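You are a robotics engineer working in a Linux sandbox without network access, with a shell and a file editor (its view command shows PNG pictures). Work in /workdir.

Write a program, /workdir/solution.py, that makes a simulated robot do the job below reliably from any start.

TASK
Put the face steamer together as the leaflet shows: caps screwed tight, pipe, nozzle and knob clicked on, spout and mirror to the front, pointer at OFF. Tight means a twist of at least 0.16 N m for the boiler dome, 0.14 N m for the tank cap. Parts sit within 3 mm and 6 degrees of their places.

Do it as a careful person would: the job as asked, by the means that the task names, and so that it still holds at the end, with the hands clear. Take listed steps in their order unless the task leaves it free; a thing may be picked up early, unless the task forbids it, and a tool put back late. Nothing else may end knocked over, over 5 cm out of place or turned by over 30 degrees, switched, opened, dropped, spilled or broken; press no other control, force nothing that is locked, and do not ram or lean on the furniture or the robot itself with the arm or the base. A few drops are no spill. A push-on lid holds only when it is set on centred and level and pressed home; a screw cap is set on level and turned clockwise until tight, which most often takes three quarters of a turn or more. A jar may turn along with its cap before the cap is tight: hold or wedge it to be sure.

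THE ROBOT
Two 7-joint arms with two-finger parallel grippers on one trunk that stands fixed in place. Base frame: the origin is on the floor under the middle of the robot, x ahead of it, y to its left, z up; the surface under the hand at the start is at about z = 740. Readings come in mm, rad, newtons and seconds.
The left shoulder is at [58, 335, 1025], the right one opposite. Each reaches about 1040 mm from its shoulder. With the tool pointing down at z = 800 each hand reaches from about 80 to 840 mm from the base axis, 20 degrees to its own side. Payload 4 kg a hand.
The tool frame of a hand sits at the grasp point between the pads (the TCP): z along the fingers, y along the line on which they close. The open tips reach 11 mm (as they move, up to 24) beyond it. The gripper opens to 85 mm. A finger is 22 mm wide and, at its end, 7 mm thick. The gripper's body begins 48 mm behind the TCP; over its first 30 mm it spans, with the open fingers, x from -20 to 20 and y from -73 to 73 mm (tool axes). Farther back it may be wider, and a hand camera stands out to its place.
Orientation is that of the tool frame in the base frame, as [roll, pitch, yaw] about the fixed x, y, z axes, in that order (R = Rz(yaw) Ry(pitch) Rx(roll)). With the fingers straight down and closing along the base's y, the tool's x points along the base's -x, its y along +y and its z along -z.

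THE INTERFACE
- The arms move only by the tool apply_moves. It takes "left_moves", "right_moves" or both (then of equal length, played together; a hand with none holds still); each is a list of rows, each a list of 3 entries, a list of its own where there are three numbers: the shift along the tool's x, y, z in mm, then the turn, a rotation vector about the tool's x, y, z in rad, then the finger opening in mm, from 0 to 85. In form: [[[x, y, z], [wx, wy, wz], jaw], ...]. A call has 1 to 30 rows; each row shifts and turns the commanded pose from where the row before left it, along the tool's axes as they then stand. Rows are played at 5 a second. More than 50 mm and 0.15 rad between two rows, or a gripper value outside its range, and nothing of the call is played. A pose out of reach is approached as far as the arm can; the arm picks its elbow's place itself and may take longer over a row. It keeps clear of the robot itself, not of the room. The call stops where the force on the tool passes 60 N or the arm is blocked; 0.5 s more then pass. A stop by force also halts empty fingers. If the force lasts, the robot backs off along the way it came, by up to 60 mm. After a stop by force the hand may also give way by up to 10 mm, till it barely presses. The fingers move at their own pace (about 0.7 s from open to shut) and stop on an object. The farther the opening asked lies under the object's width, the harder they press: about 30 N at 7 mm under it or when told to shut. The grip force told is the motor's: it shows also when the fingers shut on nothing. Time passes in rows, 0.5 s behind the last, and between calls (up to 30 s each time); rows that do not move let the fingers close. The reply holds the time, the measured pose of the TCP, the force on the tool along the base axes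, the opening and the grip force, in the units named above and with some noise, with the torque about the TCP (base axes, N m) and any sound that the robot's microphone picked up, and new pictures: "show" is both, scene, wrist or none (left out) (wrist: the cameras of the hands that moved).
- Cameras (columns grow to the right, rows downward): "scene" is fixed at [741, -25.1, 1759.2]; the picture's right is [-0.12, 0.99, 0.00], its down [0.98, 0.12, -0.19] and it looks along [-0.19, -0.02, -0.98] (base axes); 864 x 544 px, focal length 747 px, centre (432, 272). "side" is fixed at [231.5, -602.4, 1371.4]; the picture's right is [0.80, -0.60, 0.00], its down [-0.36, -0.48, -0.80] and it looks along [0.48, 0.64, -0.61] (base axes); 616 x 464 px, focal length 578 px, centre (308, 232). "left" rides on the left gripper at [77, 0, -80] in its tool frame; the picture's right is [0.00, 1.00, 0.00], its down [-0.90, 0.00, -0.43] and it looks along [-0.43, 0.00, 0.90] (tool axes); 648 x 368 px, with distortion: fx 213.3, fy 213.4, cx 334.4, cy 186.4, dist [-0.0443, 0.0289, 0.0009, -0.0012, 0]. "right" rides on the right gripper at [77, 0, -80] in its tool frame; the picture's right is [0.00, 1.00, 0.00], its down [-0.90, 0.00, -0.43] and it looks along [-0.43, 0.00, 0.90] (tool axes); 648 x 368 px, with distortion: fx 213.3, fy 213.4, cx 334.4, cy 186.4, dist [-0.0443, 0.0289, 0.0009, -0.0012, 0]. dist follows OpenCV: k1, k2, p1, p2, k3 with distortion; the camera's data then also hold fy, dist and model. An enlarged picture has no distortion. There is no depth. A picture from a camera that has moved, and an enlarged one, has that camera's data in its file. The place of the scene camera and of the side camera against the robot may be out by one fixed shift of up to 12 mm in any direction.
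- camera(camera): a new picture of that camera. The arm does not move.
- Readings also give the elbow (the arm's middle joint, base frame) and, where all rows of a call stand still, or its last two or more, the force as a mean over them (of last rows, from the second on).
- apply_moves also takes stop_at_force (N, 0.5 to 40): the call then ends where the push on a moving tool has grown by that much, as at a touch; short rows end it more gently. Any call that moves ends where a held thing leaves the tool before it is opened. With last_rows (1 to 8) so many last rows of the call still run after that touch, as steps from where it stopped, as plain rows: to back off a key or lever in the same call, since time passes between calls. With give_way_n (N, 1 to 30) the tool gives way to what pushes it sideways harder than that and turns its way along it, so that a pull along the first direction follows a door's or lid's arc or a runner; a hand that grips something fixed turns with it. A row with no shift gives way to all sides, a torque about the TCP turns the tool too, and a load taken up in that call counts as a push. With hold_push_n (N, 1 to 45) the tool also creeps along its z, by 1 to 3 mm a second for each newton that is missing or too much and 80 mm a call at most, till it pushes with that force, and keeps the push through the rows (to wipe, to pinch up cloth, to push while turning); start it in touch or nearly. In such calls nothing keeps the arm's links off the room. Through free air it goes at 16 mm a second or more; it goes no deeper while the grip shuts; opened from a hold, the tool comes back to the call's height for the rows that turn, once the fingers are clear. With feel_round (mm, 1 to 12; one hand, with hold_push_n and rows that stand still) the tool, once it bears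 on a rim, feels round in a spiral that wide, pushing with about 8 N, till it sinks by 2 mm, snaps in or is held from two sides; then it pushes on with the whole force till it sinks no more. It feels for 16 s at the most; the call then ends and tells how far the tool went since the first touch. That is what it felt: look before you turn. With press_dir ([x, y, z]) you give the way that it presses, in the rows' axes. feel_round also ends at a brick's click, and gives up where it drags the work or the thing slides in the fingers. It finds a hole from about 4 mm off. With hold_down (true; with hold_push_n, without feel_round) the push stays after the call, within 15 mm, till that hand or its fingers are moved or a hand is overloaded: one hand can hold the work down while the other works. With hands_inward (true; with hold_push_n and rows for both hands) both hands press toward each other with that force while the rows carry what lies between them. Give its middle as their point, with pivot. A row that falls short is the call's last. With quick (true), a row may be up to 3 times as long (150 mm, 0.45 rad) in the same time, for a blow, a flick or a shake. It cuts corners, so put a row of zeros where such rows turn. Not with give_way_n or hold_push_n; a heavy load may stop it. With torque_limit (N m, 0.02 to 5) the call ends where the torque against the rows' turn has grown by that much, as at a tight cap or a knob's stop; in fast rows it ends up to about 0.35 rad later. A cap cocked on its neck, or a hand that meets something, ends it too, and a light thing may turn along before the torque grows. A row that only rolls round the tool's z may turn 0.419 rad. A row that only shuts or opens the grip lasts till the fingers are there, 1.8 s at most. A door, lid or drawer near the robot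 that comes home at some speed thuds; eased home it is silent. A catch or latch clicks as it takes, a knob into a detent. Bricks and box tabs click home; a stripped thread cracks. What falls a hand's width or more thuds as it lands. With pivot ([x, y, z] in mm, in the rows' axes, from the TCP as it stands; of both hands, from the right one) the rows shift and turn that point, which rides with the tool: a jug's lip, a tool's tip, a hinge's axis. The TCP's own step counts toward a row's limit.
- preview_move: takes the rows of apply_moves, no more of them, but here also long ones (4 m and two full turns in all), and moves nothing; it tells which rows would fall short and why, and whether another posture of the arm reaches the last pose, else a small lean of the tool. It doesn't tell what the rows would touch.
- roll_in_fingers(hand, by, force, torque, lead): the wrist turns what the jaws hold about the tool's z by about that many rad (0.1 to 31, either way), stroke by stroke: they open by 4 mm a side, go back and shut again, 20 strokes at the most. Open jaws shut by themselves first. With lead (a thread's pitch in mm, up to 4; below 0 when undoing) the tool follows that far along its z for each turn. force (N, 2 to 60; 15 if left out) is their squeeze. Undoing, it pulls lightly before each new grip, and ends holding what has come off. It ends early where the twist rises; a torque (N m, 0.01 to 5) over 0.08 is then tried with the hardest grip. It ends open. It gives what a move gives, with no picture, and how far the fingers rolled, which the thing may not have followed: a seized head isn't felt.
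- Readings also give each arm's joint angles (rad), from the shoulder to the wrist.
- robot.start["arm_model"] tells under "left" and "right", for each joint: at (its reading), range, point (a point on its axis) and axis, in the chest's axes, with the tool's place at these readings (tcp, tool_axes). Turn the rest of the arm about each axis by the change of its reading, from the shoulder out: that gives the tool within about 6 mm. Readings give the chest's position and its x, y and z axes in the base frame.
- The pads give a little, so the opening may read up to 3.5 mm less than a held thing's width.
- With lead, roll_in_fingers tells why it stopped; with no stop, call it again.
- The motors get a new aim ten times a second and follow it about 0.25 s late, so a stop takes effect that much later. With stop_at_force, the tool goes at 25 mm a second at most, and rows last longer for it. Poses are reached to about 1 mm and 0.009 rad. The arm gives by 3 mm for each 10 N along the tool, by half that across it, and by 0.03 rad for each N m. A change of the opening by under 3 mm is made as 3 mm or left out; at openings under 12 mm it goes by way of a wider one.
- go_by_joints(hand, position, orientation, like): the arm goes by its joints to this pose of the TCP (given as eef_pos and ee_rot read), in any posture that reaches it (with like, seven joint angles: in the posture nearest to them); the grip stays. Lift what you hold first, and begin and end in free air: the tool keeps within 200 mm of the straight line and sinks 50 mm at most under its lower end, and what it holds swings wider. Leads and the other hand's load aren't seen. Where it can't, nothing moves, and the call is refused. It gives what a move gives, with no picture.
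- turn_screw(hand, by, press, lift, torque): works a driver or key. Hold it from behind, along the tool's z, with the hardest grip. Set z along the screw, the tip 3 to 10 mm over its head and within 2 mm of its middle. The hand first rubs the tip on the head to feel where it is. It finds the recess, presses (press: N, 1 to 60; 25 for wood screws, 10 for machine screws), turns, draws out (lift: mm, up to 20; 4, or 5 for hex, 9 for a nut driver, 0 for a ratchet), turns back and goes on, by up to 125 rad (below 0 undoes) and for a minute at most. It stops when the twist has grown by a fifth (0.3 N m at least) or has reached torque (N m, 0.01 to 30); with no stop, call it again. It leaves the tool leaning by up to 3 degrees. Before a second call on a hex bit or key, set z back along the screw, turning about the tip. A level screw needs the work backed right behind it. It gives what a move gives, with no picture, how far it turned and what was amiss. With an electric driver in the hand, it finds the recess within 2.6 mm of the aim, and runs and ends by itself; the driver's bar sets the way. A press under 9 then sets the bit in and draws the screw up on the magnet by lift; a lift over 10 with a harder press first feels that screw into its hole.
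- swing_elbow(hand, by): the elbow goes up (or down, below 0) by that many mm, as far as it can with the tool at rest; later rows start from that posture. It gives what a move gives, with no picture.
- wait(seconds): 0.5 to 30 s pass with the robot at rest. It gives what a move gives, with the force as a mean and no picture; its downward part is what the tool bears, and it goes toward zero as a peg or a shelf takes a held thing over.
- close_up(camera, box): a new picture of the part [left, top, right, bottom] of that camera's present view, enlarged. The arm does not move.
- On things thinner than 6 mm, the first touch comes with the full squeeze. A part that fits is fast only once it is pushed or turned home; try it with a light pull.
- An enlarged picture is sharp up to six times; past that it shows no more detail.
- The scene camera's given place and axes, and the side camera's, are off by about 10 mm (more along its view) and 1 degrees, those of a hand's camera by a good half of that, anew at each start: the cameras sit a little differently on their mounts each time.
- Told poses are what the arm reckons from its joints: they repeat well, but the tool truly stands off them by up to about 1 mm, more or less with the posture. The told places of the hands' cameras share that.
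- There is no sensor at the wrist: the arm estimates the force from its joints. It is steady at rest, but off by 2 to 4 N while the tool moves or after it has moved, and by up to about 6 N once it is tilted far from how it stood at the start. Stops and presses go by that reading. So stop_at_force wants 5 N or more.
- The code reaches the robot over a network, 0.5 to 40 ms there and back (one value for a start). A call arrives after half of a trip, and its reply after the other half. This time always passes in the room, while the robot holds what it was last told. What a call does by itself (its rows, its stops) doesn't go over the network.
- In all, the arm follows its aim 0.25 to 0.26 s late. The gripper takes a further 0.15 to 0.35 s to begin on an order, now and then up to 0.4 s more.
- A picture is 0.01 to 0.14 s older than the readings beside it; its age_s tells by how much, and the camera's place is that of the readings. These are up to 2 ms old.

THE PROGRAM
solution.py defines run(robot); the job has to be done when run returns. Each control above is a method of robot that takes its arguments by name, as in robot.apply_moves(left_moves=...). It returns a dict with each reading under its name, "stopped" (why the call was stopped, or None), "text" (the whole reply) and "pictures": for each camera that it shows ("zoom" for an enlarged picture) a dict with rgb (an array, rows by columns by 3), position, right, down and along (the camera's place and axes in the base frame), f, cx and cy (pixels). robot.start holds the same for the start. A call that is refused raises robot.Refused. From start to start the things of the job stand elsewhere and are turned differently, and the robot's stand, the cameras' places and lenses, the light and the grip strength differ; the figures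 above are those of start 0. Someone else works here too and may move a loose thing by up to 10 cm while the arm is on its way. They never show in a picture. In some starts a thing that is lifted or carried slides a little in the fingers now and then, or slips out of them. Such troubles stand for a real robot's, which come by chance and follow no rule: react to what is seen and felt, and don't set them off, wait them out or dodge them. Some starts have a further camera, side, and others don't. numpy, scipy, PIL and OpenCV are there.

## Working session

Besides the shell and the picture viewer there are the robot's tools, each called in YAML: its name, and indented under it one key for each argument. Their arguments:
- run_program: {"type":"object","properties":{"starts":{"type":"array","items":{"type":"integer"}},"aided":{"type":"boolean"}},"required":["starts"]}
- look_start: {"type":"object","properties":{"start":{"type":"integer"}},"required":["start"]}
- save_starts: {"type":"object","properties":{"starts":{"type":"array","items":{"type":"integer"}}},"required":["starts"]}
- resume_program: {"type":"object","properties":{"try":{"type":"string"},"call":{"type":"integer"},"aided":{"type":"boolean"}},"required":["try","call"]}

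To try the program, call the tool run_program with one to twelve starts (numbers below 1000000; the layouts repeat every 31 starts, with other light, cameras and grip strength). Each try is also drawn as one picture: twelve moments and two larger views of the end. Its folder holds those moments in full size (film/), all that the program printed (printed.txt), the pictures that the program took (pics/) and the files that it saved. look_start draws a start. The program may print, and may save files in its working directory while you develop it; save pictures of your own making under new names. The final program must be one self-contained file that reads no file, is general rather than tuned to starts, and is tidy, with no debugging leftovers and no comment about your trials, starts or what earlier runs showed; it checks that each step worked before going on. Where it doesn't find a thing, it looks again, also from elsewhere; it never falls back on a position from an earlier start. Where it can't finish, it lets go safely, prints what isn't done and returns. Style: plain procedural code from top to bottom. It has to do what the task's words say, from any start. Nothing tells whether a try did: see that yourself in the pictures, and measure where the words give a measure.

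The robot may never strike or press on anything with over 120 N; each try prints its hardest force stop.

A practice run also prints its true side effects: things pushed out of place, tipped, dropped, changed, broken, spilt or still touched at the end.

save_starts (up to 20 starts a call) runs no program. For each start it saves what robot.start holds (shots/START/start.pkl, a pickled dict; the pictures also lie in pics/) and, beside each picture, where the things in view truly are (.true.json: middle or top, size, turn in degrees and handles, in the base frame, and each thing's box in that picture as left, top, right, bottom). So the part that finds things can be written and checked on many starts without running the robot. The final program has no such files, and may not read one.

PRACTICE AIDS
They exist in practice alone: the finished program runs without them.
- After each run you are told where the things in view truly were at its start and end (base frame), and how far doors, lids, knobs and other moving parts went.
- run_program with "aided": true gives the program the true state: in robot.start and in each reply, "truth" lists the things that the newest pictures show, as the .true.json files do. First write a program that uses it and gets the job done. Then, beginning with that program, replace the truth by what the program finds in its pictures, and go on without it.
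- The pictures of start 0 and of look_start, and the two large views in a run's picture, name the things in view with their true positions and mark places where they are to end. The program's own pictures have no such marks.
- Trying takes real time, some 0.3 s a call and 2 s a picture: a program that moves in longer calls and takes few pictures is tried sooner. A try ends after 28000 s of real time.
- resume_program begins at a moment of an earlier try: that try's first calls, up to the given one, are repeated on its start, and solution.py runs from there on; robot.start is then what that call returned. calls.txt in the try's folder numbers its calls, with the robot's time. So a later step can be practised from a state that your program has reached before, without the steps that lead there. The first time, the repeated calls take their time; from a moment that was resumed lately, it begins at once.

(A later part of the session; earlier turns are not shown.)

```bash
cd /workdir && cat src/d_vision.py src/e_arms.py
```

```text
# --------------------------------------------------------------------------------- pictures

def make_view(picture, mount=np.eye(4)):
    """Prepare a picture for fitting. mount corrects the camera's told pose."""
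    u, _, vt = np.linalg.svd(np.c_[picture['right'], picture['down'], picture['along']])
    told = shift(*picture['position'])
    told[:3, :3] = u @ vt
    light = cv2.GaussianBlur((picture['rgb'].astype(np.float32) / 255) ** 2.2, (0, 0), 0.9)
    level = (cv2.GaussianBlur(light.mean(axis=2), (0, 0), 5)[..., None] + 0.004) ** 0.7
    gx, gy = (cv2.Sobel(light, -1, dx, 1 - dx, scale=0.125) / level for dx in (1, 0))
    tensor = np.dstack([(gx * gx).sum(2), (gx * gy).sum(2), (gy * gy).sum(2)])
    energy = tensor[..., 0] + tensor[..., 2]
    floor = max(0.018 ** 2, 6 * np.median(energy))
    lines = np.dstack([tensor[..., 0] - tensor[..., 2], 2 * tensor[..., 1]]) / (energy + floor)[..., None]
    red, green, blue = np.log(light + 0.01).transpose(2, 0, 1)
    brightness = (red + green + blue) / 3
    hues = np.dstack([red - green, blue - green, brightness - np.median(brightness)])
    return Record(told=told, pose=told @ mount, f=picture['f'], hues=hues, tensor=tensor, floor=floor,
                  centre=np.array([picture['cx'], picture['cy']]) - 0.5, lines=lines.astype(np.float32),
                  size=np.array(light.shape[1::-1]), margin=-4, blurred={}, blockers=[])


def project(view, pose, points):
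    """Pixels of points given in the frame(s) pose."""
    seen = place(inverse(view.pose) @ pose, points)
    return seen[..., :2] / np.maximum(seen[..., 2:], 1) * view.f + view.centre


def sample(image, pixels):
    flat = pixels.reshape(-1, pixels.shape[-2], 2).astype(np.float32)
    values = cv2.remap(image, flat, None, cv2.INTER_LINEAR, borderMode=cv2.BORDER_CONSTANT)
    return values.reshape(pixels.shape[:-1] + (-1,))


def in_sight(view, shape, pose, points, others):
    """Which of a thing's points lie in the picture and are not hidden."""
    seen = (abs(project(view, pose, points) - view.size / 2) < view.size / 2 + view.margin).all(axis=1)
    for blocker, frame in [(shape, pose)] + view.blockers + list(others):
        back = inverse(frame)
        seen[seen] = ~hidden(place(back @ pose, points[seen]), (back @ view.pose)[:3, 3], blocker)
    return seen


def thinned(indices, most):
    return indices if len(indices) <= most else np.random.default_rng(0).choice(indices, most, replace=False)


def outline(view, shape, pose, others=(), most=900):
    """Samples of the creases and contours of a thing that the view shows."""
    to_eye = (inverse(pose) @ view.pose)[:3, 3] - shape['points']
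    one, other = (np.einsum('ij,ij->i', shape[side], to_eye) for side in ('one', 'other'))
    crease = 1 - np.einsum('ij,ij->i', shape['one'], shape['other'])
    contour = one * other <= 0
    chosen = thinned(np.flatnonzero((contour | (crease > 0.2)) & ((one > 0) | (other > 0))), most)
    chosen = chosen[in_sight(view, shape, pose, shape['points'][chosen], others)]
    points = shape['points'][chosen]
    run = project(view, pose, points + 0.1 * shape['tangents'][chosen]) - project(view, pose, points)
    weights = norm(run, axis=1) * 10 * shape['lengths'][chosen] * np.where(contour, 1, 0.6 * crease)[chosen]
    return Record(points=points, normals=unit(run[:, ::-1] * [1, -1]), weights=weights)


def edge_scores(view, edges, poses, blur):
    """For each pose, the share of the outline that lies on picture edges of its direction."""
    if len(edges.points) < 5:
        return np.zeros(poses.shape[:-2])
    if blur not in view.blurred:
        view.blurred[blur] = cv2.GaussianBlur(view.lines, (0, 0), blur) * max(1, blur / 2)
    nx, ny = edges.normals.T
    seen = sample(view.blurred[blur], project(view, poses, edges.points))
    match = np.clip(seen[..., 0] * (nx * nx - ny * ny) + seen[..., 1] * 2 * nx * ny, -0.3, 1)
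    return match @ edges.weights / edges.weights.sum()


def colour_scores(view, shape, pose, poses, others=(), most=400):
    """For each of the poses near pose, the share of the surface that has its colour."""
    facing = np.einsum('ij,ij->i', shape['spot_normals'], unit((inverse(pose) @ view.pose)[:3, 3] - shape['spots']))
    chosen = thinned(np.flatnonzero(facing > 0.15), most)
    chosen = chosen[in_sight(view, shape, pose, shape['spots'][chosen], others)]
    if len(chosen) < 5:
        return np.zeros(poses.shape[:-2])
    hues, scores = sample(view.hues, project(view, poses, shape['spots'][chosen])), 1
    for colour in np.unique(shape['spot_colours'][chosen]):
        weights = facing[chosen] * (shape['spot_colours'][chosen] == colour) / facing[chosen].sum()
        match = np.exp(-0.5 * (((hues - COLOURS[colour][:3]) / COLOURS[colour][3:]) ** 2).sum(axis=-1))
        scores = scores * (match @ weights / weights.sum() + 0.01) ** weights.sum()
    return scores


def match_edges(view, edges, pose, reach):
    """The picture edge next to each outline sample, within reach pixels, and its strength."""
    pixels = project(view, pose, edges.points)
    offsets = np.arange(-reach - 1, reach + 1.01, 0.5)
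    tensor = sample(view.tensor, pixels[:, None] + offsets[:, None] * edges.normals[:, None])
    nx, ny = edges.normals.T[..., None]
    across = tensor[..., 0] * nx * nx + 2 * tensor[..., 1] * nx * ny + tensor[..., 2] * ny * ny
    power = np.maximum(across - 3 * (tensor[..., 0] + tensor[..., 2] - across), 0)
    before, here, after = np.sqrt(across[:, :-4]), np.sqrt(across[:, 2:-2]), np.sqrt(across[:, 4:])
    peak = (across[:, 2:-2] >= across[:, 1:-3]) & (across[:, 2:-2] >= across[:, 3:-1])
    strength = peak * power[:, 2:-2] / (power[:, 2:-2] + view.floor)
    pick = np.arange(len(pixels)), (strength * np.exp(-(offsets[2:-2] / reach) ** 2)).argmax(axis=1)
    bend = np.minimum(before[pick] - 2 * here[pick] + after[pick], -1e-9)
    offset = offsets[2:-2][pick[1]] + np.clip(0.5 * (before[pick] - after[pick]) / bend, -0.7, 0.7)
    return pixels + offset[:, None] * edges.normals, strength[pick]


def refine(views, shape, pose_of, step, spread, others):
    """Move a thing by Gauss-Newton steps until its outline lies on the pictures' edges."""
    probes = np.vstack([np.zeros(6), 0.01 * np.eye(6)])
    for reach in (6, 4, 3, 2, 2, 2):
        if reach in (6, 3):
            outlines = [outline(view, shape, pose_of(step), others) for view in views]
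        poses = pose_of(step + probes)
        hessian, gradient, matched, total = np.diag(spread ** -2.0), -step / spread ** 2, 0, 0
        for view, edges in zip(views, outlines):
            if len(edges.points) < 5:
                continue
            found, strength = match_edges(view, edges, poses[0], reach)
            errors = ((found - project(view, poses, edges.points)) * edges.normals).sum(axis=2)
            slopes = (errors[0] - errors[1:]) / 0.01
            weights = edges.weights * strength / (1 + (errors[0] / (0.35 * reach)) ** 2)
            hessian = hessian + slopes * weights @ slopes.T / 15
            gradient = gradient + slopes * weights @ errors[0] / 15
            matched, total = matched + weights.sum(), total + edges.weights.sum()
        step = step + np.linalg.solve(hessian, gradient)
    return step, matched / max(total, 200)


def fit(views, shape, pose, spread, frame=None, others=(), tries=5):
    """The pose that best explains the views, and the share of the outline it explains.

    spread tells how far the thing may be off pose, as a step in the axes of frame.
    """
    frame = pose if frame is None else frame
    spread, rest = np.maximum(spread, 1e-3), inverse(frame) @ pose

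    def pose_of(step):
        return frame @ nudge(step) @ rest

    starts = [np.zeros(6)]
    edges = outline(views[0], shape, pose, others, 220)
    if tries and len(edges.points) >= 5:
        steps = np.random.default_rng(0).uniform(-2.2, 2.2, (3000, 6)) * spread
        poses = pose_of(steps)
        scores, pixels = edge_scores(views[0], edges, poses, 3), project(views[0], poses, edges.points[::8])
        for _ in range(tries):
            best = scores.argmax()
            starts.append(steps[best])
            scores[np.abs(pixels - pixels[best]).max(axis=(1, 2)) < 7] = -1
    results = [refine(views, shape, pose_of, step, spread, others) for step in starts]
    step, quality = max(results, key=lambda r: r[1] - 0.004 * ((r[0] / spread) ** 2).sum())
    return pose_of(step), quality


def best_yaw(view, shape, pose, others=()):
    """The thing turned about its axis so that it looks most like the picture."""
    poses = [pose @ turn('z', yaw) for yaw in range(0, 360, 10)]
    return max(poses, key=lambda p: edge_scores(view, outline(view, shape, p, others), p, 2)
               + colour_scores(view, shape, p, p, others))


def search(view, shape, rests, middle, reach, ground, slack=1.0, count=4):
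    """Look for a thing that rests in one of the given poses on the ground around middle.

    Returns (score, pose) of the best few places, best first.
    """
    size = np.ptp(shape['points'], axis=0)[:2].max()
    distance = norm(view.pose[:3, 3] - [middle[0], middle[1], TABLE])
    pitch = max(size / 12, 3)
    cells = int(0.2 * distance / pitch)
    offsets = np.mgrid[-cells:cells + 1, -cells:cells + 1, :1].reshape(3, -1).T * pitch
    moves = nudge(np.c_[offsets, 0 * offsets])
    tiles = int(np.ceil(reach / pitch / (2 * cells + 1) - 0.5))
    blur = int(np.clip(0.6 * pitch * view.f / distance, 2, 12))
    whole = Record(**{**vars(view), 'margin': np.inf, 'blockers': []})
    scores, poses = [], []
    for x, y in np.mgrid[-tiles:tiles + 1, -tiles:tiles + 1].reshape(2, -1).T * (2 * cells + 1) * pitch + middle:
        for rest in rests:
            pose = shift(x, y, TABLE + 2) @ rest
            if (abs(project(view, pose, np.zeros((1, 3))) - view.size / 2) > view.size / 2 + 0.2 * view.f).any():
                break
            trials = moves @ pose
            scores.append(edge_scores(view, outline(whole, shape, pose, most=110), trials, blur)
                          * colour_scores(whole, shape, pose, trials, most=70))
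            poses.append(trials)
    if not scores:
        return []
    scores, poses = np.concatenate(scores), np.concatenate(poses)
    scores[norm(poses[:, :2, 3] - middle, axis=1) > reach] = -1
    found = []
    for _ in range(count):
        pose = poses[scores.argmax()]
        near = norm(poses[:, :2, 3] - pose[:2, 3], axis=1) < size / 2
        scores[near & (poses[:, :3, 0] @ pose[:3, 0] > 0.7)] = -1
        pose = shift(z=ground(pose) - TABLE - 2) @ pose
        spread = [0.7 * pitch, 0.7 * pitch, slack, slack / 10, slack / 10, 7 * (len(rests) > 1)]
        pose, quality = fit([view], shape, pose, spread, shift(*pose[:3, 3]), tries=2)
        found.append((quality * colour_scores(view, shape, pose, pose), pose))
    return sorted(found, key=lambda entry: -entry[0])


# --------------------------------------------------------------------------------- the arms

DOWN = np.diag([-1.0, 1, -1, 1])
job = Record()


def call(control, **arguments):
    reply = getattr(job.robot, control)(**arguments)
    job.readings.update(reply)
    job.clicks += any(line.startswith('heard') and ('snap' in line or 'click' in line)
                      for line in reply['text'].splitlines())
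    debug_reply(control, reply)  #D
    return reply


def tool_pose(arm):
    return shift(*job.readings[arm.name + '_eef_pos']) @ turn('xyz', np.degrees(job.readings[arm.name + '_ee_rot']))


def grip_width(arm):
    return job.readings[arm.name + '_grip_width']


def make_arm(name, side):
    start = job.robot.start
    model, picture = start['arm_model'][name], start['pictures'][name]
    shoulder, elbow, wrist = np.array(model['point'])[[1, 3, 5]]
    arm = Record(name=name, side=side, opening=85, held=None, grasp=None, mount=np.eye(4), parked=False, failed=[],
                 shoulder=start['chest position'] + shoulder @ start['chest axes'],
                 span=norm(elbow - shoulder) + norm(wrist - elbow), hand=norm(model['tcp'] - wrist))
    arm.aim, arm.lens = tool_pose(arm), make_view(picture)
    arm.eye = inverse(tool_pose(arm)) @ arm.lens.told
    return arm


def spare_reach(arm, tools):
    """By how much the arm could stretch farther than these poses ask."""
    return arm.span - norm(tools[..., :3, 3] - arm.hand * tools[..., :3, 2] - arm.shoulder, axis=-1)


def winding(arm, tools):
    """How far the last joint is from the end of its range that it works near."""
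    along, across = tools[..., :3, 2], tools[..., :3, 1]
    hinge = np.cross(unit(tools[..., :3, 3] - arm.hand * along - arm.shoulder) - [0, 0, 0.4], along)
    angle = np.arctan2((np.cross(across, hinge) * along).sum(-1), (across * hinge).sum(-1))
    return (arm.side * np.degrees(angle) + 70) % 360 - 70


def tip_reach(opening):
    """How far the fingertips stand beyond the tool's origin."""
    return np.sqrt(57.15 ** 2 - (opening / 2 - 4.9) ** 2) - 32


def hand_points(opening):
    """Points on the outside of the fingers, the gripper's body and the camera."""
    points = []
    for back in (0, 8, 16, 24, 32, 40, 50, 60, 70, 85):
        outer = min(opening / 2 + np.interp(back, [0, 8, 30, 85], [7, 12, 12, 57]), 60 + 0.15 * opening)
        half = np.interp(back, [0, 8, 35, 50], [9, 11, 11, 20])
        points += [(x, side * y, tip_reach(opening) - back) for x in (-half, 0, half) for side in (-1, 1)
                   for y in np.linspace(opening / 2 + 1, outer, 2 + (back > 35))]
    points += [(45 * np.cos(a), 45 * np.sin(a), z) for a in np.arange(0, 6.2, 0.35) for z in (-80, -120)]
    points += [(x, y, z) for x, z in ((58, -82), (72, -74), (86, -68), (100, -66), (110, -85)) for y in range(-27, 28, 9)]
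    return np.array(points)


def finger_shape(opening):
    """A rough shape of the fingers, for telling what they hide from the camera."""
    end = tip_reach(opening)
    return joined(*[block('black', size, shift(0, side * (opening / 2 + y), z), spacing=30) for side in (-1, 1)
                    for size, y, z in (((23, 8, 40), 4.3, end - 39.5), ((26, 20, 52), 12, end - 60),
                                       ((40, 45, 30), 25, -70))])


def between(arm, start, goal, pitch, degrees):
    """Evenly spaced poses from start to goal that do not wind the last joint past its end."""
    def split(tool):
        yaw = np.degrees(np.arctan2(-tool[0, 1], tool[1, 1]))
        return yaw, turn('z', -yaw) @ shift(*-tool[:3, 3]) @ tool

    (yaw, tilt), (last_yaw, last_tilt) = split(start), split(goal)
    unwound = arm.side * (winding(arm, goal) - winding(arm, start))
    swing, lean = unwound + wrap(last_yaw - yaw - unwound), step_of(last_tilt @ inverse(tilt))
    way = goal[:3, 3] - start[:3, 3]
    count = int(max(norm(way) / pitch, (abs(swing) + norm(lean)) / degrees)) + 1
    return np.array([shift(*start[:3, 3] + s * way) @ turn('z', yaw + s * swing) @ nudge(s * lean) @ tilt
                     for s in np.linspace(0, 1, count + 1)])


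def play(arm, poses, in_touch=False, **options):
    """Take the tool through the poses, one to a row. Tells if it was stopped on the way.

    A tool in touch stands off its aim, so its rows start from that aim and not from the readings.
    """
    steps = [step_of(inverse(a) @ b) for a, b in zip([arm.aim if in_touch else tool_pose(arm), *poses], poses)]
    rows = [[step[:3].tolist(), np.radians(step[3:]).tolist(), float(arm.opening)] for step in steps]
    for first in range(0, len(rows), 30):
        if call('apply_moves', **{arm.name + '_moves': rows[first:first + 30]}, **options)['stopped']:
            arm.aim = tool_pose(arm)
            return True
    arm.aim = poses[-1]
    return False


def move(arm, goal, pitch=20, still=2, in_touch=False, **options):
    """A straight move, followed by rows in which the arm comes to rest. Tells if it was stopped."""
    poses = between(arm, arm.aim if in_touch else tool_pose(arm), goal, pitch, 6)[1:]
    return play(arm, [*poses] + [goal] * still, in_touch, **options)


def set_opening(arm, opening):
    arm.opening = np.clip(opening, 0, 85)
    play(arm, [arm.aim], in_touch=True)


# ------------------------------------------------------------------------ keeping clear

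MAP_CORNER, MAP_SIZE = np.array([100, -750]), np.array([900, 1500])


def fitted_poses():
    return {name: job.housing @ seat for name, seat in job.fitted.items()}


def things(without=None):
    """Shape and pose of all that is known to stand on the table."""
    parts = [(SHAPES[name], pose) for name, pose in {**job.loose, **fitted_poses()}.items() if name != without]
    return [(HOUSING, job.housing)] + [(TRAY, tray) for tray in job.trays] + parts


def height_maps(without, margins):
    """The height of the things on the table, grown sideways by each of the margins."""
    faces = np.concatenate([place(pose, shape['faces'][shape['normals'] @ pose[2, :3] > 0.05])
                            for shape, pose in things(without)])
    heights, tops = np.full(MAP_SIZE, TABLE, np.float32), faces[:, :, 2].max(axis=1)
    corners = np.round(faces[:, :, 1::-1] - MAP_CORNER[::-1]).astype(np.int32)
    for k in np.argsort(tops):
        cv2.fillConvexPoly(heights, corners[k], float(tops[k]))
    discs = [cv2.getStructuringElement(cv2.MORPH_ELLIPSE, (2 * m + 1, 2 * m + 1)) for m in margins]
    return [cv2.dilate(heights, disc) for disc in discs]


def depth_in(heights, tools, points):
    """How deep the points, carried by each of the tool poses, dip into a height map."""
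    points = place(tools, points)
    cells = np.clip(np.round(points[..., :2] - MAP_CORNER).astype(int), 0, MAP_SIZE - 1)
    return (heights[cells[..., 0], cells[..., 1]] - points[..., 2]).max(axis=-1)


def tray_under(pose):
    for tray in job.trays:
        if (abs((inverse(tray) @ pose)[:2, 3]) < [118, 143]).all():
            return tray


def ground(pose):
    return TABLE if tray_under(pose) is None else TABLE + TRAY_FLOOR


def route(arm, goal):
    """Tool poses up from where it is, over all that is in the way, and down to the goal."""
    body = hand_points(arm.opening)
    if arm.held:
        body = np.vstack([body, place(inverse(arm.grasp) @ shift(z=-18), SHAPES[arm.held]['points'][::7])])
    heights, = height_maps(arm.held, [13])
    start, routes = tool_pose(arm), []
    for bow in (0, 30, -30, 70, 130, 200):
        path = between(arm, start, goal, 9, 2.5)
        inward = unit(arm.shoulder[:2] - path[:, :2, 3])
        path[:, :2, 3] += inward * bow * np.sin(np.linspace(0, np.pi, len(path)))[:, None]
        needed = path[:, 2, 3] + np.maximum(depth_in(heights, path, body) + 12, 0)
        needed = np.minimum(np.maximum.accumulate(needed), np.maximum.accumulate(needed[::-1])[::-1])
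        run = np.r_[0, np.cumsum(norm(np.diff(path[:, :2, 3], axis=0), axis=1))]
        path[:, 2, 3] = (needed - 0.8 * abs(run[:, None] - run)).max(axis=1)
        short = max(0, 4 - spare_reach(arm, path).min())
        routes.append((50 * short + abs(bow) + path[:, 2, 3].max() / 2, path))
        if not short:
            break
    path = min(routes, key=lambda entry: entry[0])[1]
    corners = [start, path[0], *path[:-1:3], path[-1], path[-1], goal]
    return [pose for a, b in zip(corners, corners[1:]) for pose in between(arm, a, b, 42, 8)[1:]] + [goal] * 2


def travel(arm, goal):
    """Go to the goal by a free route, with the other arm out of the way. Tells if it arrived."""
    for other in job.arms:
        if other is not arm and not other.parked:
            park(other)
    arm.parked = False
    stopped = play(arm, route(arm, goal))
    miss = step_of(inverse(goal) @ tool_pose(arm))
    debug_miss(arm, miss)  #D
    return not stopped and norm(miss[:3]) < 5 and norm(miss[3:]) < 2.5


def over(tool, opening, height, way=np.array([0, 0, 1])):
    """The tool raised that way, if need be, until its lowest point is at that height."""
    return shift(*way / way[2] * max(0, height - place(tool, hand_points(opening))[:, 2].min())) @ tool


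def parking_pose(arm):
    return shift(350, arm.side * 380, TABLE + 260) @ turn('z', arm.side * 50) @ DOWN


def park(arm):
    play(arm, route(arm, parking_pose(arm)))
    arm.parked = True


def unwind(arm):
    """Bring the arm to its parking pose in the posture that the planning counts on."""
    pose = parking_pose(arm)
    for lift in (0, 60):
        try:
            call('go_by_joints', hand=arm.name, position=(pose[:3, 3] + [0, 0, lift]).tolist(),
                 orientation=Rotation.from_matrix(pose[:3, :3]).as_euler('xyz').tolist(),
                 like=[-0.3, 0.1, -0.3, 1.9, 0.1, 1.1, 2.3])
            break
        except job.robot.Refused:
            continue
    set_opening(arm, 85)
    arm.parked = True
```

```bash
cd /workdir && cat src/f_looking.py src/z_debug.py dev/build.py dev/sim0.py dev/view.py dev/sub.py
```

```text
# ---------------------------------------------------------------------------------- looking

class Unfinished(Exception):
    """The job cannot be carried on."""


def around(pose, radius, height=0):
    """The corners of an upright box round a pose."""
    return pose[:3, 3] + np.array([(x, y, z) for x in (-radius, radius) for y in (-radius, radius) for z in (0, height)])


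def upright(pose):
    return shift(*pose[:3, 3]) @ turn('z', yaw_of(pose))


def on_table(pose):
    return shift(z=TABLE - pose[2, 3]) @ upright(pose)


def turns(angles):
    return [turn('z', angle) for angle in angles]


def nearest_arm(pose):
    return min(job.arms, key=lambda arm: gap(pose, shift(*arm.shoulder)))


def look(arm, points):
    """An enlarged picture from the hand's camera that takes in the points."""
    tool, lens = tool_pose(arm), arm.lens
    lens.pose = tool @ arm.eye @ arm.mount
    pixels = np.clip(project(lens, np.eye(4), points.reshape(-1, 3)), 0, lens.size)
    half = np.maximum(np.ptp(pixels, axis=0) / 2 + 6, 40)
    half = np.minimum(np.maximum(half, half[::-1] * [1, 0.55]), lens.size / 2)
    middle = np.clip((pixels.min(axis=0) + pixels.max(axis=0)) / 2, half, lens.size - half)
    box = np.r_[middle - half, middle + half].astype(int).tolist()
    picture = call('close_up', camera=arm.name, box=box)['pictures']['zoom']
    view = make_view(picture, arm.mount)
    view.blockers = [(finger_shape(grip_width(arm)), tool)]
    debug_view(arm, view, picture)  #D
    return view


def aim_camera(arm, target, distance, swing, lean=0):
    """Aim the hand's camera down at the target from that distance, or from as near as the arm gets."""
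    outward = unit(np.r_[target[:2, 3] - arm.shoulder[:2], 0])
    yaw = np.degrees(np.arctan2(outward[1], outward[0])) + arm.side * swing
    tool = turn('z', yaw) @ turn('y', -lean) @ DOWN
    tool = shift(*target[:3, 3] - place(tool @ arm.eye, np.array([[0, 0.12, 1]]) * distance)[0]) @ tool
    tool = over(tool, 85, TABLE + 170)
    while spare_reach(arm, tool) < 25 and gap(tool, shift(*arm.shoulder)) > 300:
        tool = shift(*-5 * outward) @ tool
    if not arm.held and arm.opening < 85:
        set_opening(arm, 85)
    travel(arm, tool)


def find_housing_and_trays():
    """A first, rough idea of where they stand, from the scene camera."""
    middle = np.array([600, 0])
    for _ in range(3):
        view = make_view(call('camera', camera='scene')['pictures']['scene'])
        score, housing = search(view, HOUSING, turns(range(0, 360, 20)), middle, 500, lambda pose: TABLE, 8, 6)[0]
        found = [housing]
        for tray_score, tray in search(view, TRAY, turns(range(0, 180, 15)), middle, 600, lambda pose: TABLE, 8, 8):
            if tray_score > 0.08 and all(gap(tray, other) > 200 for other in found):
                found.append(tray)
        debug('scene', score, len(found))  #D
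        if score > 0.25 and len(found) >= 3:
            job.housing, *job.trays = [on_table(pose) for pose in found[:3]]
            return
        for arm in job.arms:
            move(arm, shift(-40, 40 * arm.side) @ tool_pose(arm))
    raise Unfinished('the housing and its two trays were not found')


def steamer_shape():
    """The housing together with the fitted parts that show well and sit exactly."""
    return joined(HOUSING, *[moved(SHAPES[name], seat) for name, seat in job.fitted.items()
                             if name not in ('ring', 'cucumber', 'mirror')])


def search_housing(view, slack):
    """The housing's pose if the view shows it near where it was seen last, else None."""
    for reach, yaws in ((50, (-3, 3)), (140, range(-42, 43, 12))):
        found = search(view, steamer_shape(), turns(yaw_of(job.housing) + np.array(yaws)), job.housing[:2, 3], reach,
                       lambda pose: TABLE, slack, 3)
        debug('  search housing', reach, found[0][0] if found else None)  #D
        if found and found[0][0] > 0.22:
            return found[0][1]


def solve_mount(arm, views, housings):
    """Fit the camera's mount and the housing's pose to the sightings. Tells if they agree."""
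    housing = housings[-1]
    seen = [inverse(view.pose) @ pose for view, pose in zip(views, housings)]

    def residuals(x):
        errors = [step_of(inverse(housing @ nudge(x[6:])) @ view.told @ nudge(x[:6]) @ pose)
                  for view, pose in zip(views, seen)]
        found = housing @ nudge(x[6:])
        return np.r_[(errors / np.array([0.5, 0.5, 0.5, 0.15, 0.15, 0.1])).ravel(),
                     x[:6] / [6, 6, 6, 0.7, 0.7, 0.7], (found[2, 3] - TABLE) / 0.7, found[:2, 2] / 0.001]

    for _ in range(2):
        x = least_squares(residuals, np.zeros(12), loss='soft_l1', f_scale=2).x
        arm.mount, job.housing = nudge(x[:6]), upright(housing @ nudge(x[6:]))
        for k, view in enumerate(views):
            view.pose = view.told @ arm.mount
            seen[k] = inverse(view.pose) @ fit([view], HOUSING, job.housing, [1.5, 1.5, 1.5, 0.5, 0.5, 0.5])[0]
    debug('mount', step_of(arm.mount), 'housing', step_of(job.housing), 'residual', abs(residuals(x)).max())  #D
    return abs(residuals(x)).max() < 5


def calibrate(arm):
    """Work out how the camera really sits on the hand, from four views of the housing."""
    stations = [(300, 15, 0), (240, 15, 20), (230, 95, 0), (230, 165, 0), (260, 60, 12), (260, 140, 0)]
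    views, housings = [], []
    for distance, swing, lean in stations * 3:
        aim_camera(arm, job.housing @ shift(z=DECK), distance, swing, lean)
        for radius in (125, 260):
            view = look(arm, around(job.housing @ shift(z=DECK), radius, 40))
            housing = search_housing(view, 7)
            if housing is not None:
                views.append(view)
                housings.append(housing)
                job.housing = on_table(housing)
                break
        if len(views) == 4:
            if solve_mount(arm, views, housings):
                return
            views, housings, arm.mount, job.housing = [], [], np.eye(4), on_table(housing)
    raise Unfinished(f'the {arm.name} camera does not find the housing')


def refit_housing(view, others):
    """Correct the housing's pose by a close view of it. Tells if it still stands there."""
    shape, deck = steamer_shape(), job.housing @ shift(z=DECK)
    pose, quality = fit([view], shape, job.housing, [0.8, 0.8, 0.5, 0.05, 0.05, 0.2], deck, others, tries=2)
    if quality < 0.4:
        pushed, pushed_quality = fit([view], shape, job.housing, [5, 5, 0.3, 0.05, 0.05, 2], deck, others, tries=8)
        debug('  housing pushed? %.2f %.2f' % (quality, pushed_quality), step_of(inverse(job.housing) @ pushed))  #D
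        if pushed_quality > quality + 0.08:
            pose, quality = pushed, pushed_quality
    debug_fit(view, 'housing', shape, pose, others, quality)  #D
    debug('  housing %.2f' % quality, step_of(inverse(job.housing) @ pose))  #D
    if quality > 0.25:
        job.housing = upright(pose)
    return quality > 0.25


def find_housing(arm):
    """Look for the housing from higher up, when it is not where it stood."""
    for swing in (15, 80, 140):
        aim_camera(arm, job.housing @ shift(z=DECK), 380, swing)
        housing = search_housing(look(arm, around(job.housing, 230, 100)), 0.5)
        if housing is not None:
            job.housing = upright(housing)
            return True
    return False


def share_in_sight(view, shape, pose, others):
    """How much of a thing's outline is neither hidden nor out of the picture."""
    whole = outline(Record(**{**vars(view), 'margin': np.inf, 'blockers': []}), shape, pose, most=300)
    return outline(view, shape, pose, others, 300).weights.sum() / max(whole.weights.sum(), 1)


def refit(view, name, pose, spread=(2, 2, 0.5, 0.1, 0.1, 4)):
    """Fit a standing part near a pose. Returns its pose and how well it looks like the part."""
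    shape, others = SHAPES[name], things(name)
    spread = np.array(spread) * [1, 1, 1, 1, 1, PARTS[name].symmetry > 0]
    if name == 'mirror':
        spread[3:5] = np.maximum(spread[3:5], 1)
    pose, quality = fit([view], shape, pose, spread, shift(*pose[:3, 3]), others, tries=3)
    debug_fit(view, name, shape, pose, others, quality)  #D
    return pose, quality * colour_scores(view, shape, pose, pose, others)


def sightings(view, name, middle, reach):
    """Places in the view where the part may stand, as (score, name, pose)."""
    part, shape = PARTS[name], SHAPES[name]
    yaws = range(0, part.symmetry, 20) if part.symmetry and name != 'knob' else [0]
    found = []
    for score, pose in search(view, shape, [shift(z=part.stands) @ rest for rest in turns(yaws)], middle, reach, ground, 0.5):
        if score > 0.05 and name == 'knob':
            pose, score = refit(view, name, best_yaw(view, shape, pose), [1, 1, 0.5, 0, 0, 5])
        if score > part.likeness and share_in_sight(view, shape, pose, ()) > 0.5:
            found.append((score, name, pose))
    return found


def has_room(name, pose, others):
    """Whether a part can stand at pose beside the other parts."""
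    def radius(name):
        return np.ptp(SHAPES[name]['points'], axis=0)[:2].min() / 2

    return all(gap(pose, at) > 0.8 * (radius(name) + radius(other)) for other, at in others.items() if other != name)


def missing_parts():
    return [name for name in PARTS if name not in job.loose and name not in job.fitted]


def update_parts(view, middle, reach):
    """Check the loose parts that should show in the view, and look for those that are missing."""
    found, doubtful, unseen = [], missing_parts(), {}
    for name, pose in job.loose.items():
        distance = norm(pose[:2, 3] - middle)
        if distance > reach + 30 or share_in_sight(view, SHAPES[name], pose, things(name)) < 0.7:
            unseen[name] = pose
            if distance < reach + 100:
                doubtful.append(name)
            continue
        pose, score = refit(view, name, pose)
        if score > PARTS[name].likeness:
            found.append((score, name, pose))
        else:
            debug('missing', name, score)  #D
            doubtful.append(name)
    found += [entry for name in doubtful for entry in sightings(view, name, middle, reach)]
    seen = {}
    for score, name, pose in sorted(found, key=lambda entry: -entry[0]):
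        if name not in seen and has_room(name, pose, {**fitted_poses(), **seen}) and gap(pose, unseen.get(name, pose)) < 115:
            if name not in job.loose or gap(pose, job.loose[name]) > 4: debug('found', name, score, pose[:3, 3], yaw_of(pose), truth_error(name, pose))  #D
            seen[name] = pose
    job.loose = {**{name: pose for name, pose in unseen.items() if has_room(name, pose, seen)}, **seen}
    job.last_seen.update(job.loose)


def survey(spot, swing=10, lean=3):
    """Look down on a spot of the table and note where the trays and parts round it stand."""
    arm, middle = nearest_arm(spot), spot[:2, 3]
    spot = shift(*middle, TABLE)
    aim_camera(arm, spot, 370, swing, lean)
    view = look(arm, around(spot, 185, 40))
    for number, tray in enumerate(job.trays):
        if gap(tray, spot) < 50:
            found = search(view, TRAY, turns(yaw_of(tray) + np.array([-3, 3])), tray[:2, 3], 110, lambda pose: TABLE, 0.5, 2)
            if found and found[0][0] > 0.1:
                job.trays[number] = found[0][1]
    update_parts(view, middle, 175)
    if 'mirror' in missing_parts():
        update_parts(look(arm, around(spot, 185, 160)), middle, 175)


def find_parts(names):
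    """Look over the trays and the table, from several sides, until the parts' places are known."""
    near = job.last_seen.get(names[0], job.trays[0])
    trays = sorted(job.trays, key=lambda tray: gap(tray, near))
    spots = trays + ([near, job.housing @ shift(y=-170)] if names[0] in job.last_seen else [])
    for swing, lean in ((10, 3), (70, 0), (30, 20)):
        for spot in spots:
            if any(name not in job.loose for name in names):
                survey(spot, swing, lean)

import pickle, time, traceback
np.set_printoptions(precision=2, suppress=True, linewidth=200)
DEEPER = dict()
OFFSET = dict()
def debug_offset(name): return shift(*OFFSET.get(name, (0, 0)))
def debug_screw(plan):
    if not DBG.truth: return ''
    call('camera', camera='scene'); t = DBG.truth.get(plan.name, {})
    return 'yaw %s %s housing %s %s' % (t.get('yaw'), t.get('centre'), DBG.truth['housing']['yaw'], DBG.truth['housing']['centre'])
DBG = Record(calls=0, views=[], truth={}, states={}, t0=time.time(), cpu=time.process_time(), out=[])
OLD = dict(cucumber='chunk', nozzle='head', filter='cartridge', battery='pack')
def debug(*a):
    a = ['%.2f' % x if isinstance(x, (float, np.floating)) else x for x in a]
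    print('[%d %.0f]' % (DBG.calls, job.readings['time']), *a)
def debug_reply(control, reply):
    DBG.calls += 1
    for t in reply.get('truth', []): DBG.truth[t['name'].split()[-1]] = t
    extra = [l.split('; the commanded')[0] for l in reply['text'].split('\n') if any(k in l for k in ('heard', 'stopped', 'reach', 'short'))]
    if extra: debug('   !', ' | '.join(extra)[:260])
def debug_miss(arm, miss):
    if norm(miss[:3]) > 1 or norm(miss[3:]) > .5: debug('   miss', miss, job.readings[arm.name + '_joint angles'])
def debug_view(arm, view, picture):
    view.log = dict(call=DBG.calls, pic={k: v for k, v in picture.items() if k != 'rgb'}, png=cv2.imencode('.png', picture['rgb'])[1], mount=arm.mount, hand=arm.name, tool=tool_pose(arm), w=grip_width(arm), fits=[], truth=dict(DBG.truth),
                    housing=job.housing, loose=dict(job.loose), fitted=dict(job.fitted), trays=list(job.trays), held=arm.held, grasp=arm.grasp)
    DBG.views.append(view.log)
def debug_fit(view, name, shape, pose, others, quality):
    e = outline(view, shape, pose, others)
    if len(e.points) < 5: return
    f, s = match_edges(view, e, pose, 2); px = project(view, pose, e.points)
    view.log['fits'].append((name, pose, quality, px.astype(np.float32), (s > .4) & (norm(f - px, axis=1) < 1)))
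def truth_error(name, pose):
    t = DBG.truth.get(OLD.get(name, name))
    if not t: return ''
    p = SHAPES[name]['points']; c = place(pose, ((p.min(0) + p.max(0)) / 2)[None])[0]
    return 'true-est %s tilt %s/%.0f yaw %.0f' % ((t['centre'] - c).round(1), t.get('tilt'), tilt_of(pose), wrap(t['yaw'] - yaw_of(pose)) if PARTS[name].symmetry else 0)
def debug_state(name):
    debug('=====', name, 'real %.0f cpu %.0f' % (time.time() - DBG.t0, time.process_time() - DBG.cpu))
    DBG.states[name] = pickle.dumps(dict(calls=DBG.calls, job={k: v for k, v in vars(job).items() if k not in ('robot', 'readings', 'arms')}, arms=[{k: v for k, v in vars(a).items() if k != 'lens'} for a in job.arms]))
def debug_resume():
    if RESUME is None: return False
    s = pickle.loads(RESUME); DBG.calls = s['calls']; vars(job).update(s['job'])
    for a, b in zip(job.arms, s['arms']): vars(a).update(b); a.aim = tool_pose(a)
    return True
def debug_end():
    debug('end', 'real %.0f cpu %.0f' % (time.time() - DBG.t0, time.process_time() - DBG.cpu))
    pickle.dump(dict(views=DBG.views, states=DBG.states), open('log.pkl', 'wb'))
    print(' ' * 1600)
_run = run
def run(robot):
    if RESUME is not None and 'pictures' not in robot.start or not all(h in robot.start.get('pictures', {}) for h in ('left', 'right')):
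        robot.start['pictures'] = {h: robot.camera(camera=h)['pictures'][h] for h in ('left', 'right')}
    if 'arm_model' not in robot.start: robot.start['arm_model'] = ARM_MODEL
    try: _run(robot)
    except Exception:
        print(traceback.format_exc()); debug_end()
import sys,glob,re,pickle
# build.py [final] | [debug [run_dir part]]
parts=sorted(glob.glob('/workdir/src/[a-y]_*.py')); s=''.join(open(p).read() for p in parts)
if sys.argv[1:2]==['final']:
    s=''.join(l for l in s.splitlines(True) if not l.rstrip().endswith('#D'))
else:
    res=None
    if len(sys.argv)>2:
        res=pickle.load(open(sys.argv[2]+'/log.pkl','rb'))['states'][sys.argv[3]]; print('resume at call',pickle.loads(res)['calls'])
    am=pickle.load(open('/workdir/shots/0/start.pkl','rb'))['arm_model']
    s+='\nRESUME=%r\nARM_MODEL=%r\n'%(res,am)+open('/workdir/src/z_debug.py').read()
open('/workdir/solution.py','w').write(s); compile(s,'s','exec'); print(len(s.splitlines()),'lines')
import pickle,sys,glob,json,time
for f in sorted(glob.glob('/workdir/src/[a-y]_*.py')): exec(compile(open(f).read(),f,'exec'))
np.set_printoptions(precision=2,suppress=True,linewidth=190)
def debug(*a): pass
OLD=dict(cucumber='chunk',nozzle='head',filter='cartridge',battery='pack')
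def load(s):
    st=pickle.load(open(f'/workdir/shots/{s}/start.pkl','rb')); T={}; trays=[]
    for f in glob.glob(f'/workdir/shots/{s}/pics/*.true.json'):
        for t in json.load(open(f))['things']:
            if 'size' in t: T[t['name']]=t
    def pose(t):
        c=np.array(t['centre'],float); c[2]=t['foot_top_z'][0] if 'foot_top_z' in t else c[2]-t['size'][2]/2; return shift(*c)@turn('z',t['yaw'])
    L={n.split()[-1]:pose(t) for n,t in T.items()}
    vars(job).update(robot=Record(start=st),readings=dict(st),housing=L['housing'],trays=[pose(t) for n,t in T.items() if n.endswith('tray')],
        loose={n:L[OLD.get(n,n)]@shift(y=10*(n=='nozzle')) for n in PARTS if OLD.get(n,n) in L},fitted={},last_seen={},clicks=0)
    job.arms=[make_arm('left',1),make_arm('right',-1)]
def logview(v):
    pic=dict(v['pic']); pic['rgb']=cv2.imdecode(v['png'],1)
    view=make_view(pic,v['mount']); view.blockers=[(finger_shape(v['w']),v['tool'])]; view.rgb=pic['rgb']; view.log=dict(fits=[])
    vars(job).update(housing=v['housing'],loose=dict(v['loose']),fitted=dict(v['fitted']),trays=v['trays'])
    return view
def logs(*dirs):
    for d in dirs:
        for v in pickle.load(open(d+'/log.pkl','rb'))['views']: v['run']=d; yield v
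def debug_fit(*a): pass
def truth_error(*a): return ''
# view.py run_dir out cols width call... : pictures of a run with the fitted outlines
import sys,pickle,cv2,numpy as np
sys.path.insert(0,'/workdir/dev')
from tile import tile
L=pickle.load(open(sys.argv[1]+'/log.pkl','rb'))
plain='-p' in sys.argv
calls=[int(a) for a in sys.argv[5:] if a!='-p']; ims=[]
for v in L['views']:
    if v['call'] not in calls: continue
    im=cv2.cvtColor(cv2.imdecode(v['png'],1),cv2.COLOR_RGB2BGR); k=2
    im=cv2.resize(im,None,fx=k,fy=k,interpolation=cv2.INTER_CUBIC)
    if not plain:
        for name,pose,q,px,good in v['fits']:
            for p,g in zip(px,good): cv2.circle(im,(int((p[0]+.5)*k),int((p[1]+.5)*k)),1,(0,255,0) if g else (0,0,255),-1)
    cv2.putText(im,'%d %s'%(v['call'],' '.join('%s %.2f'%(f[0],f[2]) for f in v['fits'])),(5,30),0,1,(255,0,255),2)
    ims.append(im)
tile(ims,sys.argv[2],int(sys.argv[3]),int(sys.argv[4]))
def sub(f,a,b,n=1):
    f='/workdir/src/'+f; s=open(f).read(); assert s.count(a)>=1,(f,a); assert n==0 or s.count(a)==n,(f,a,s.count(a)); open(f,'w').write(s.replace(a,b))
```

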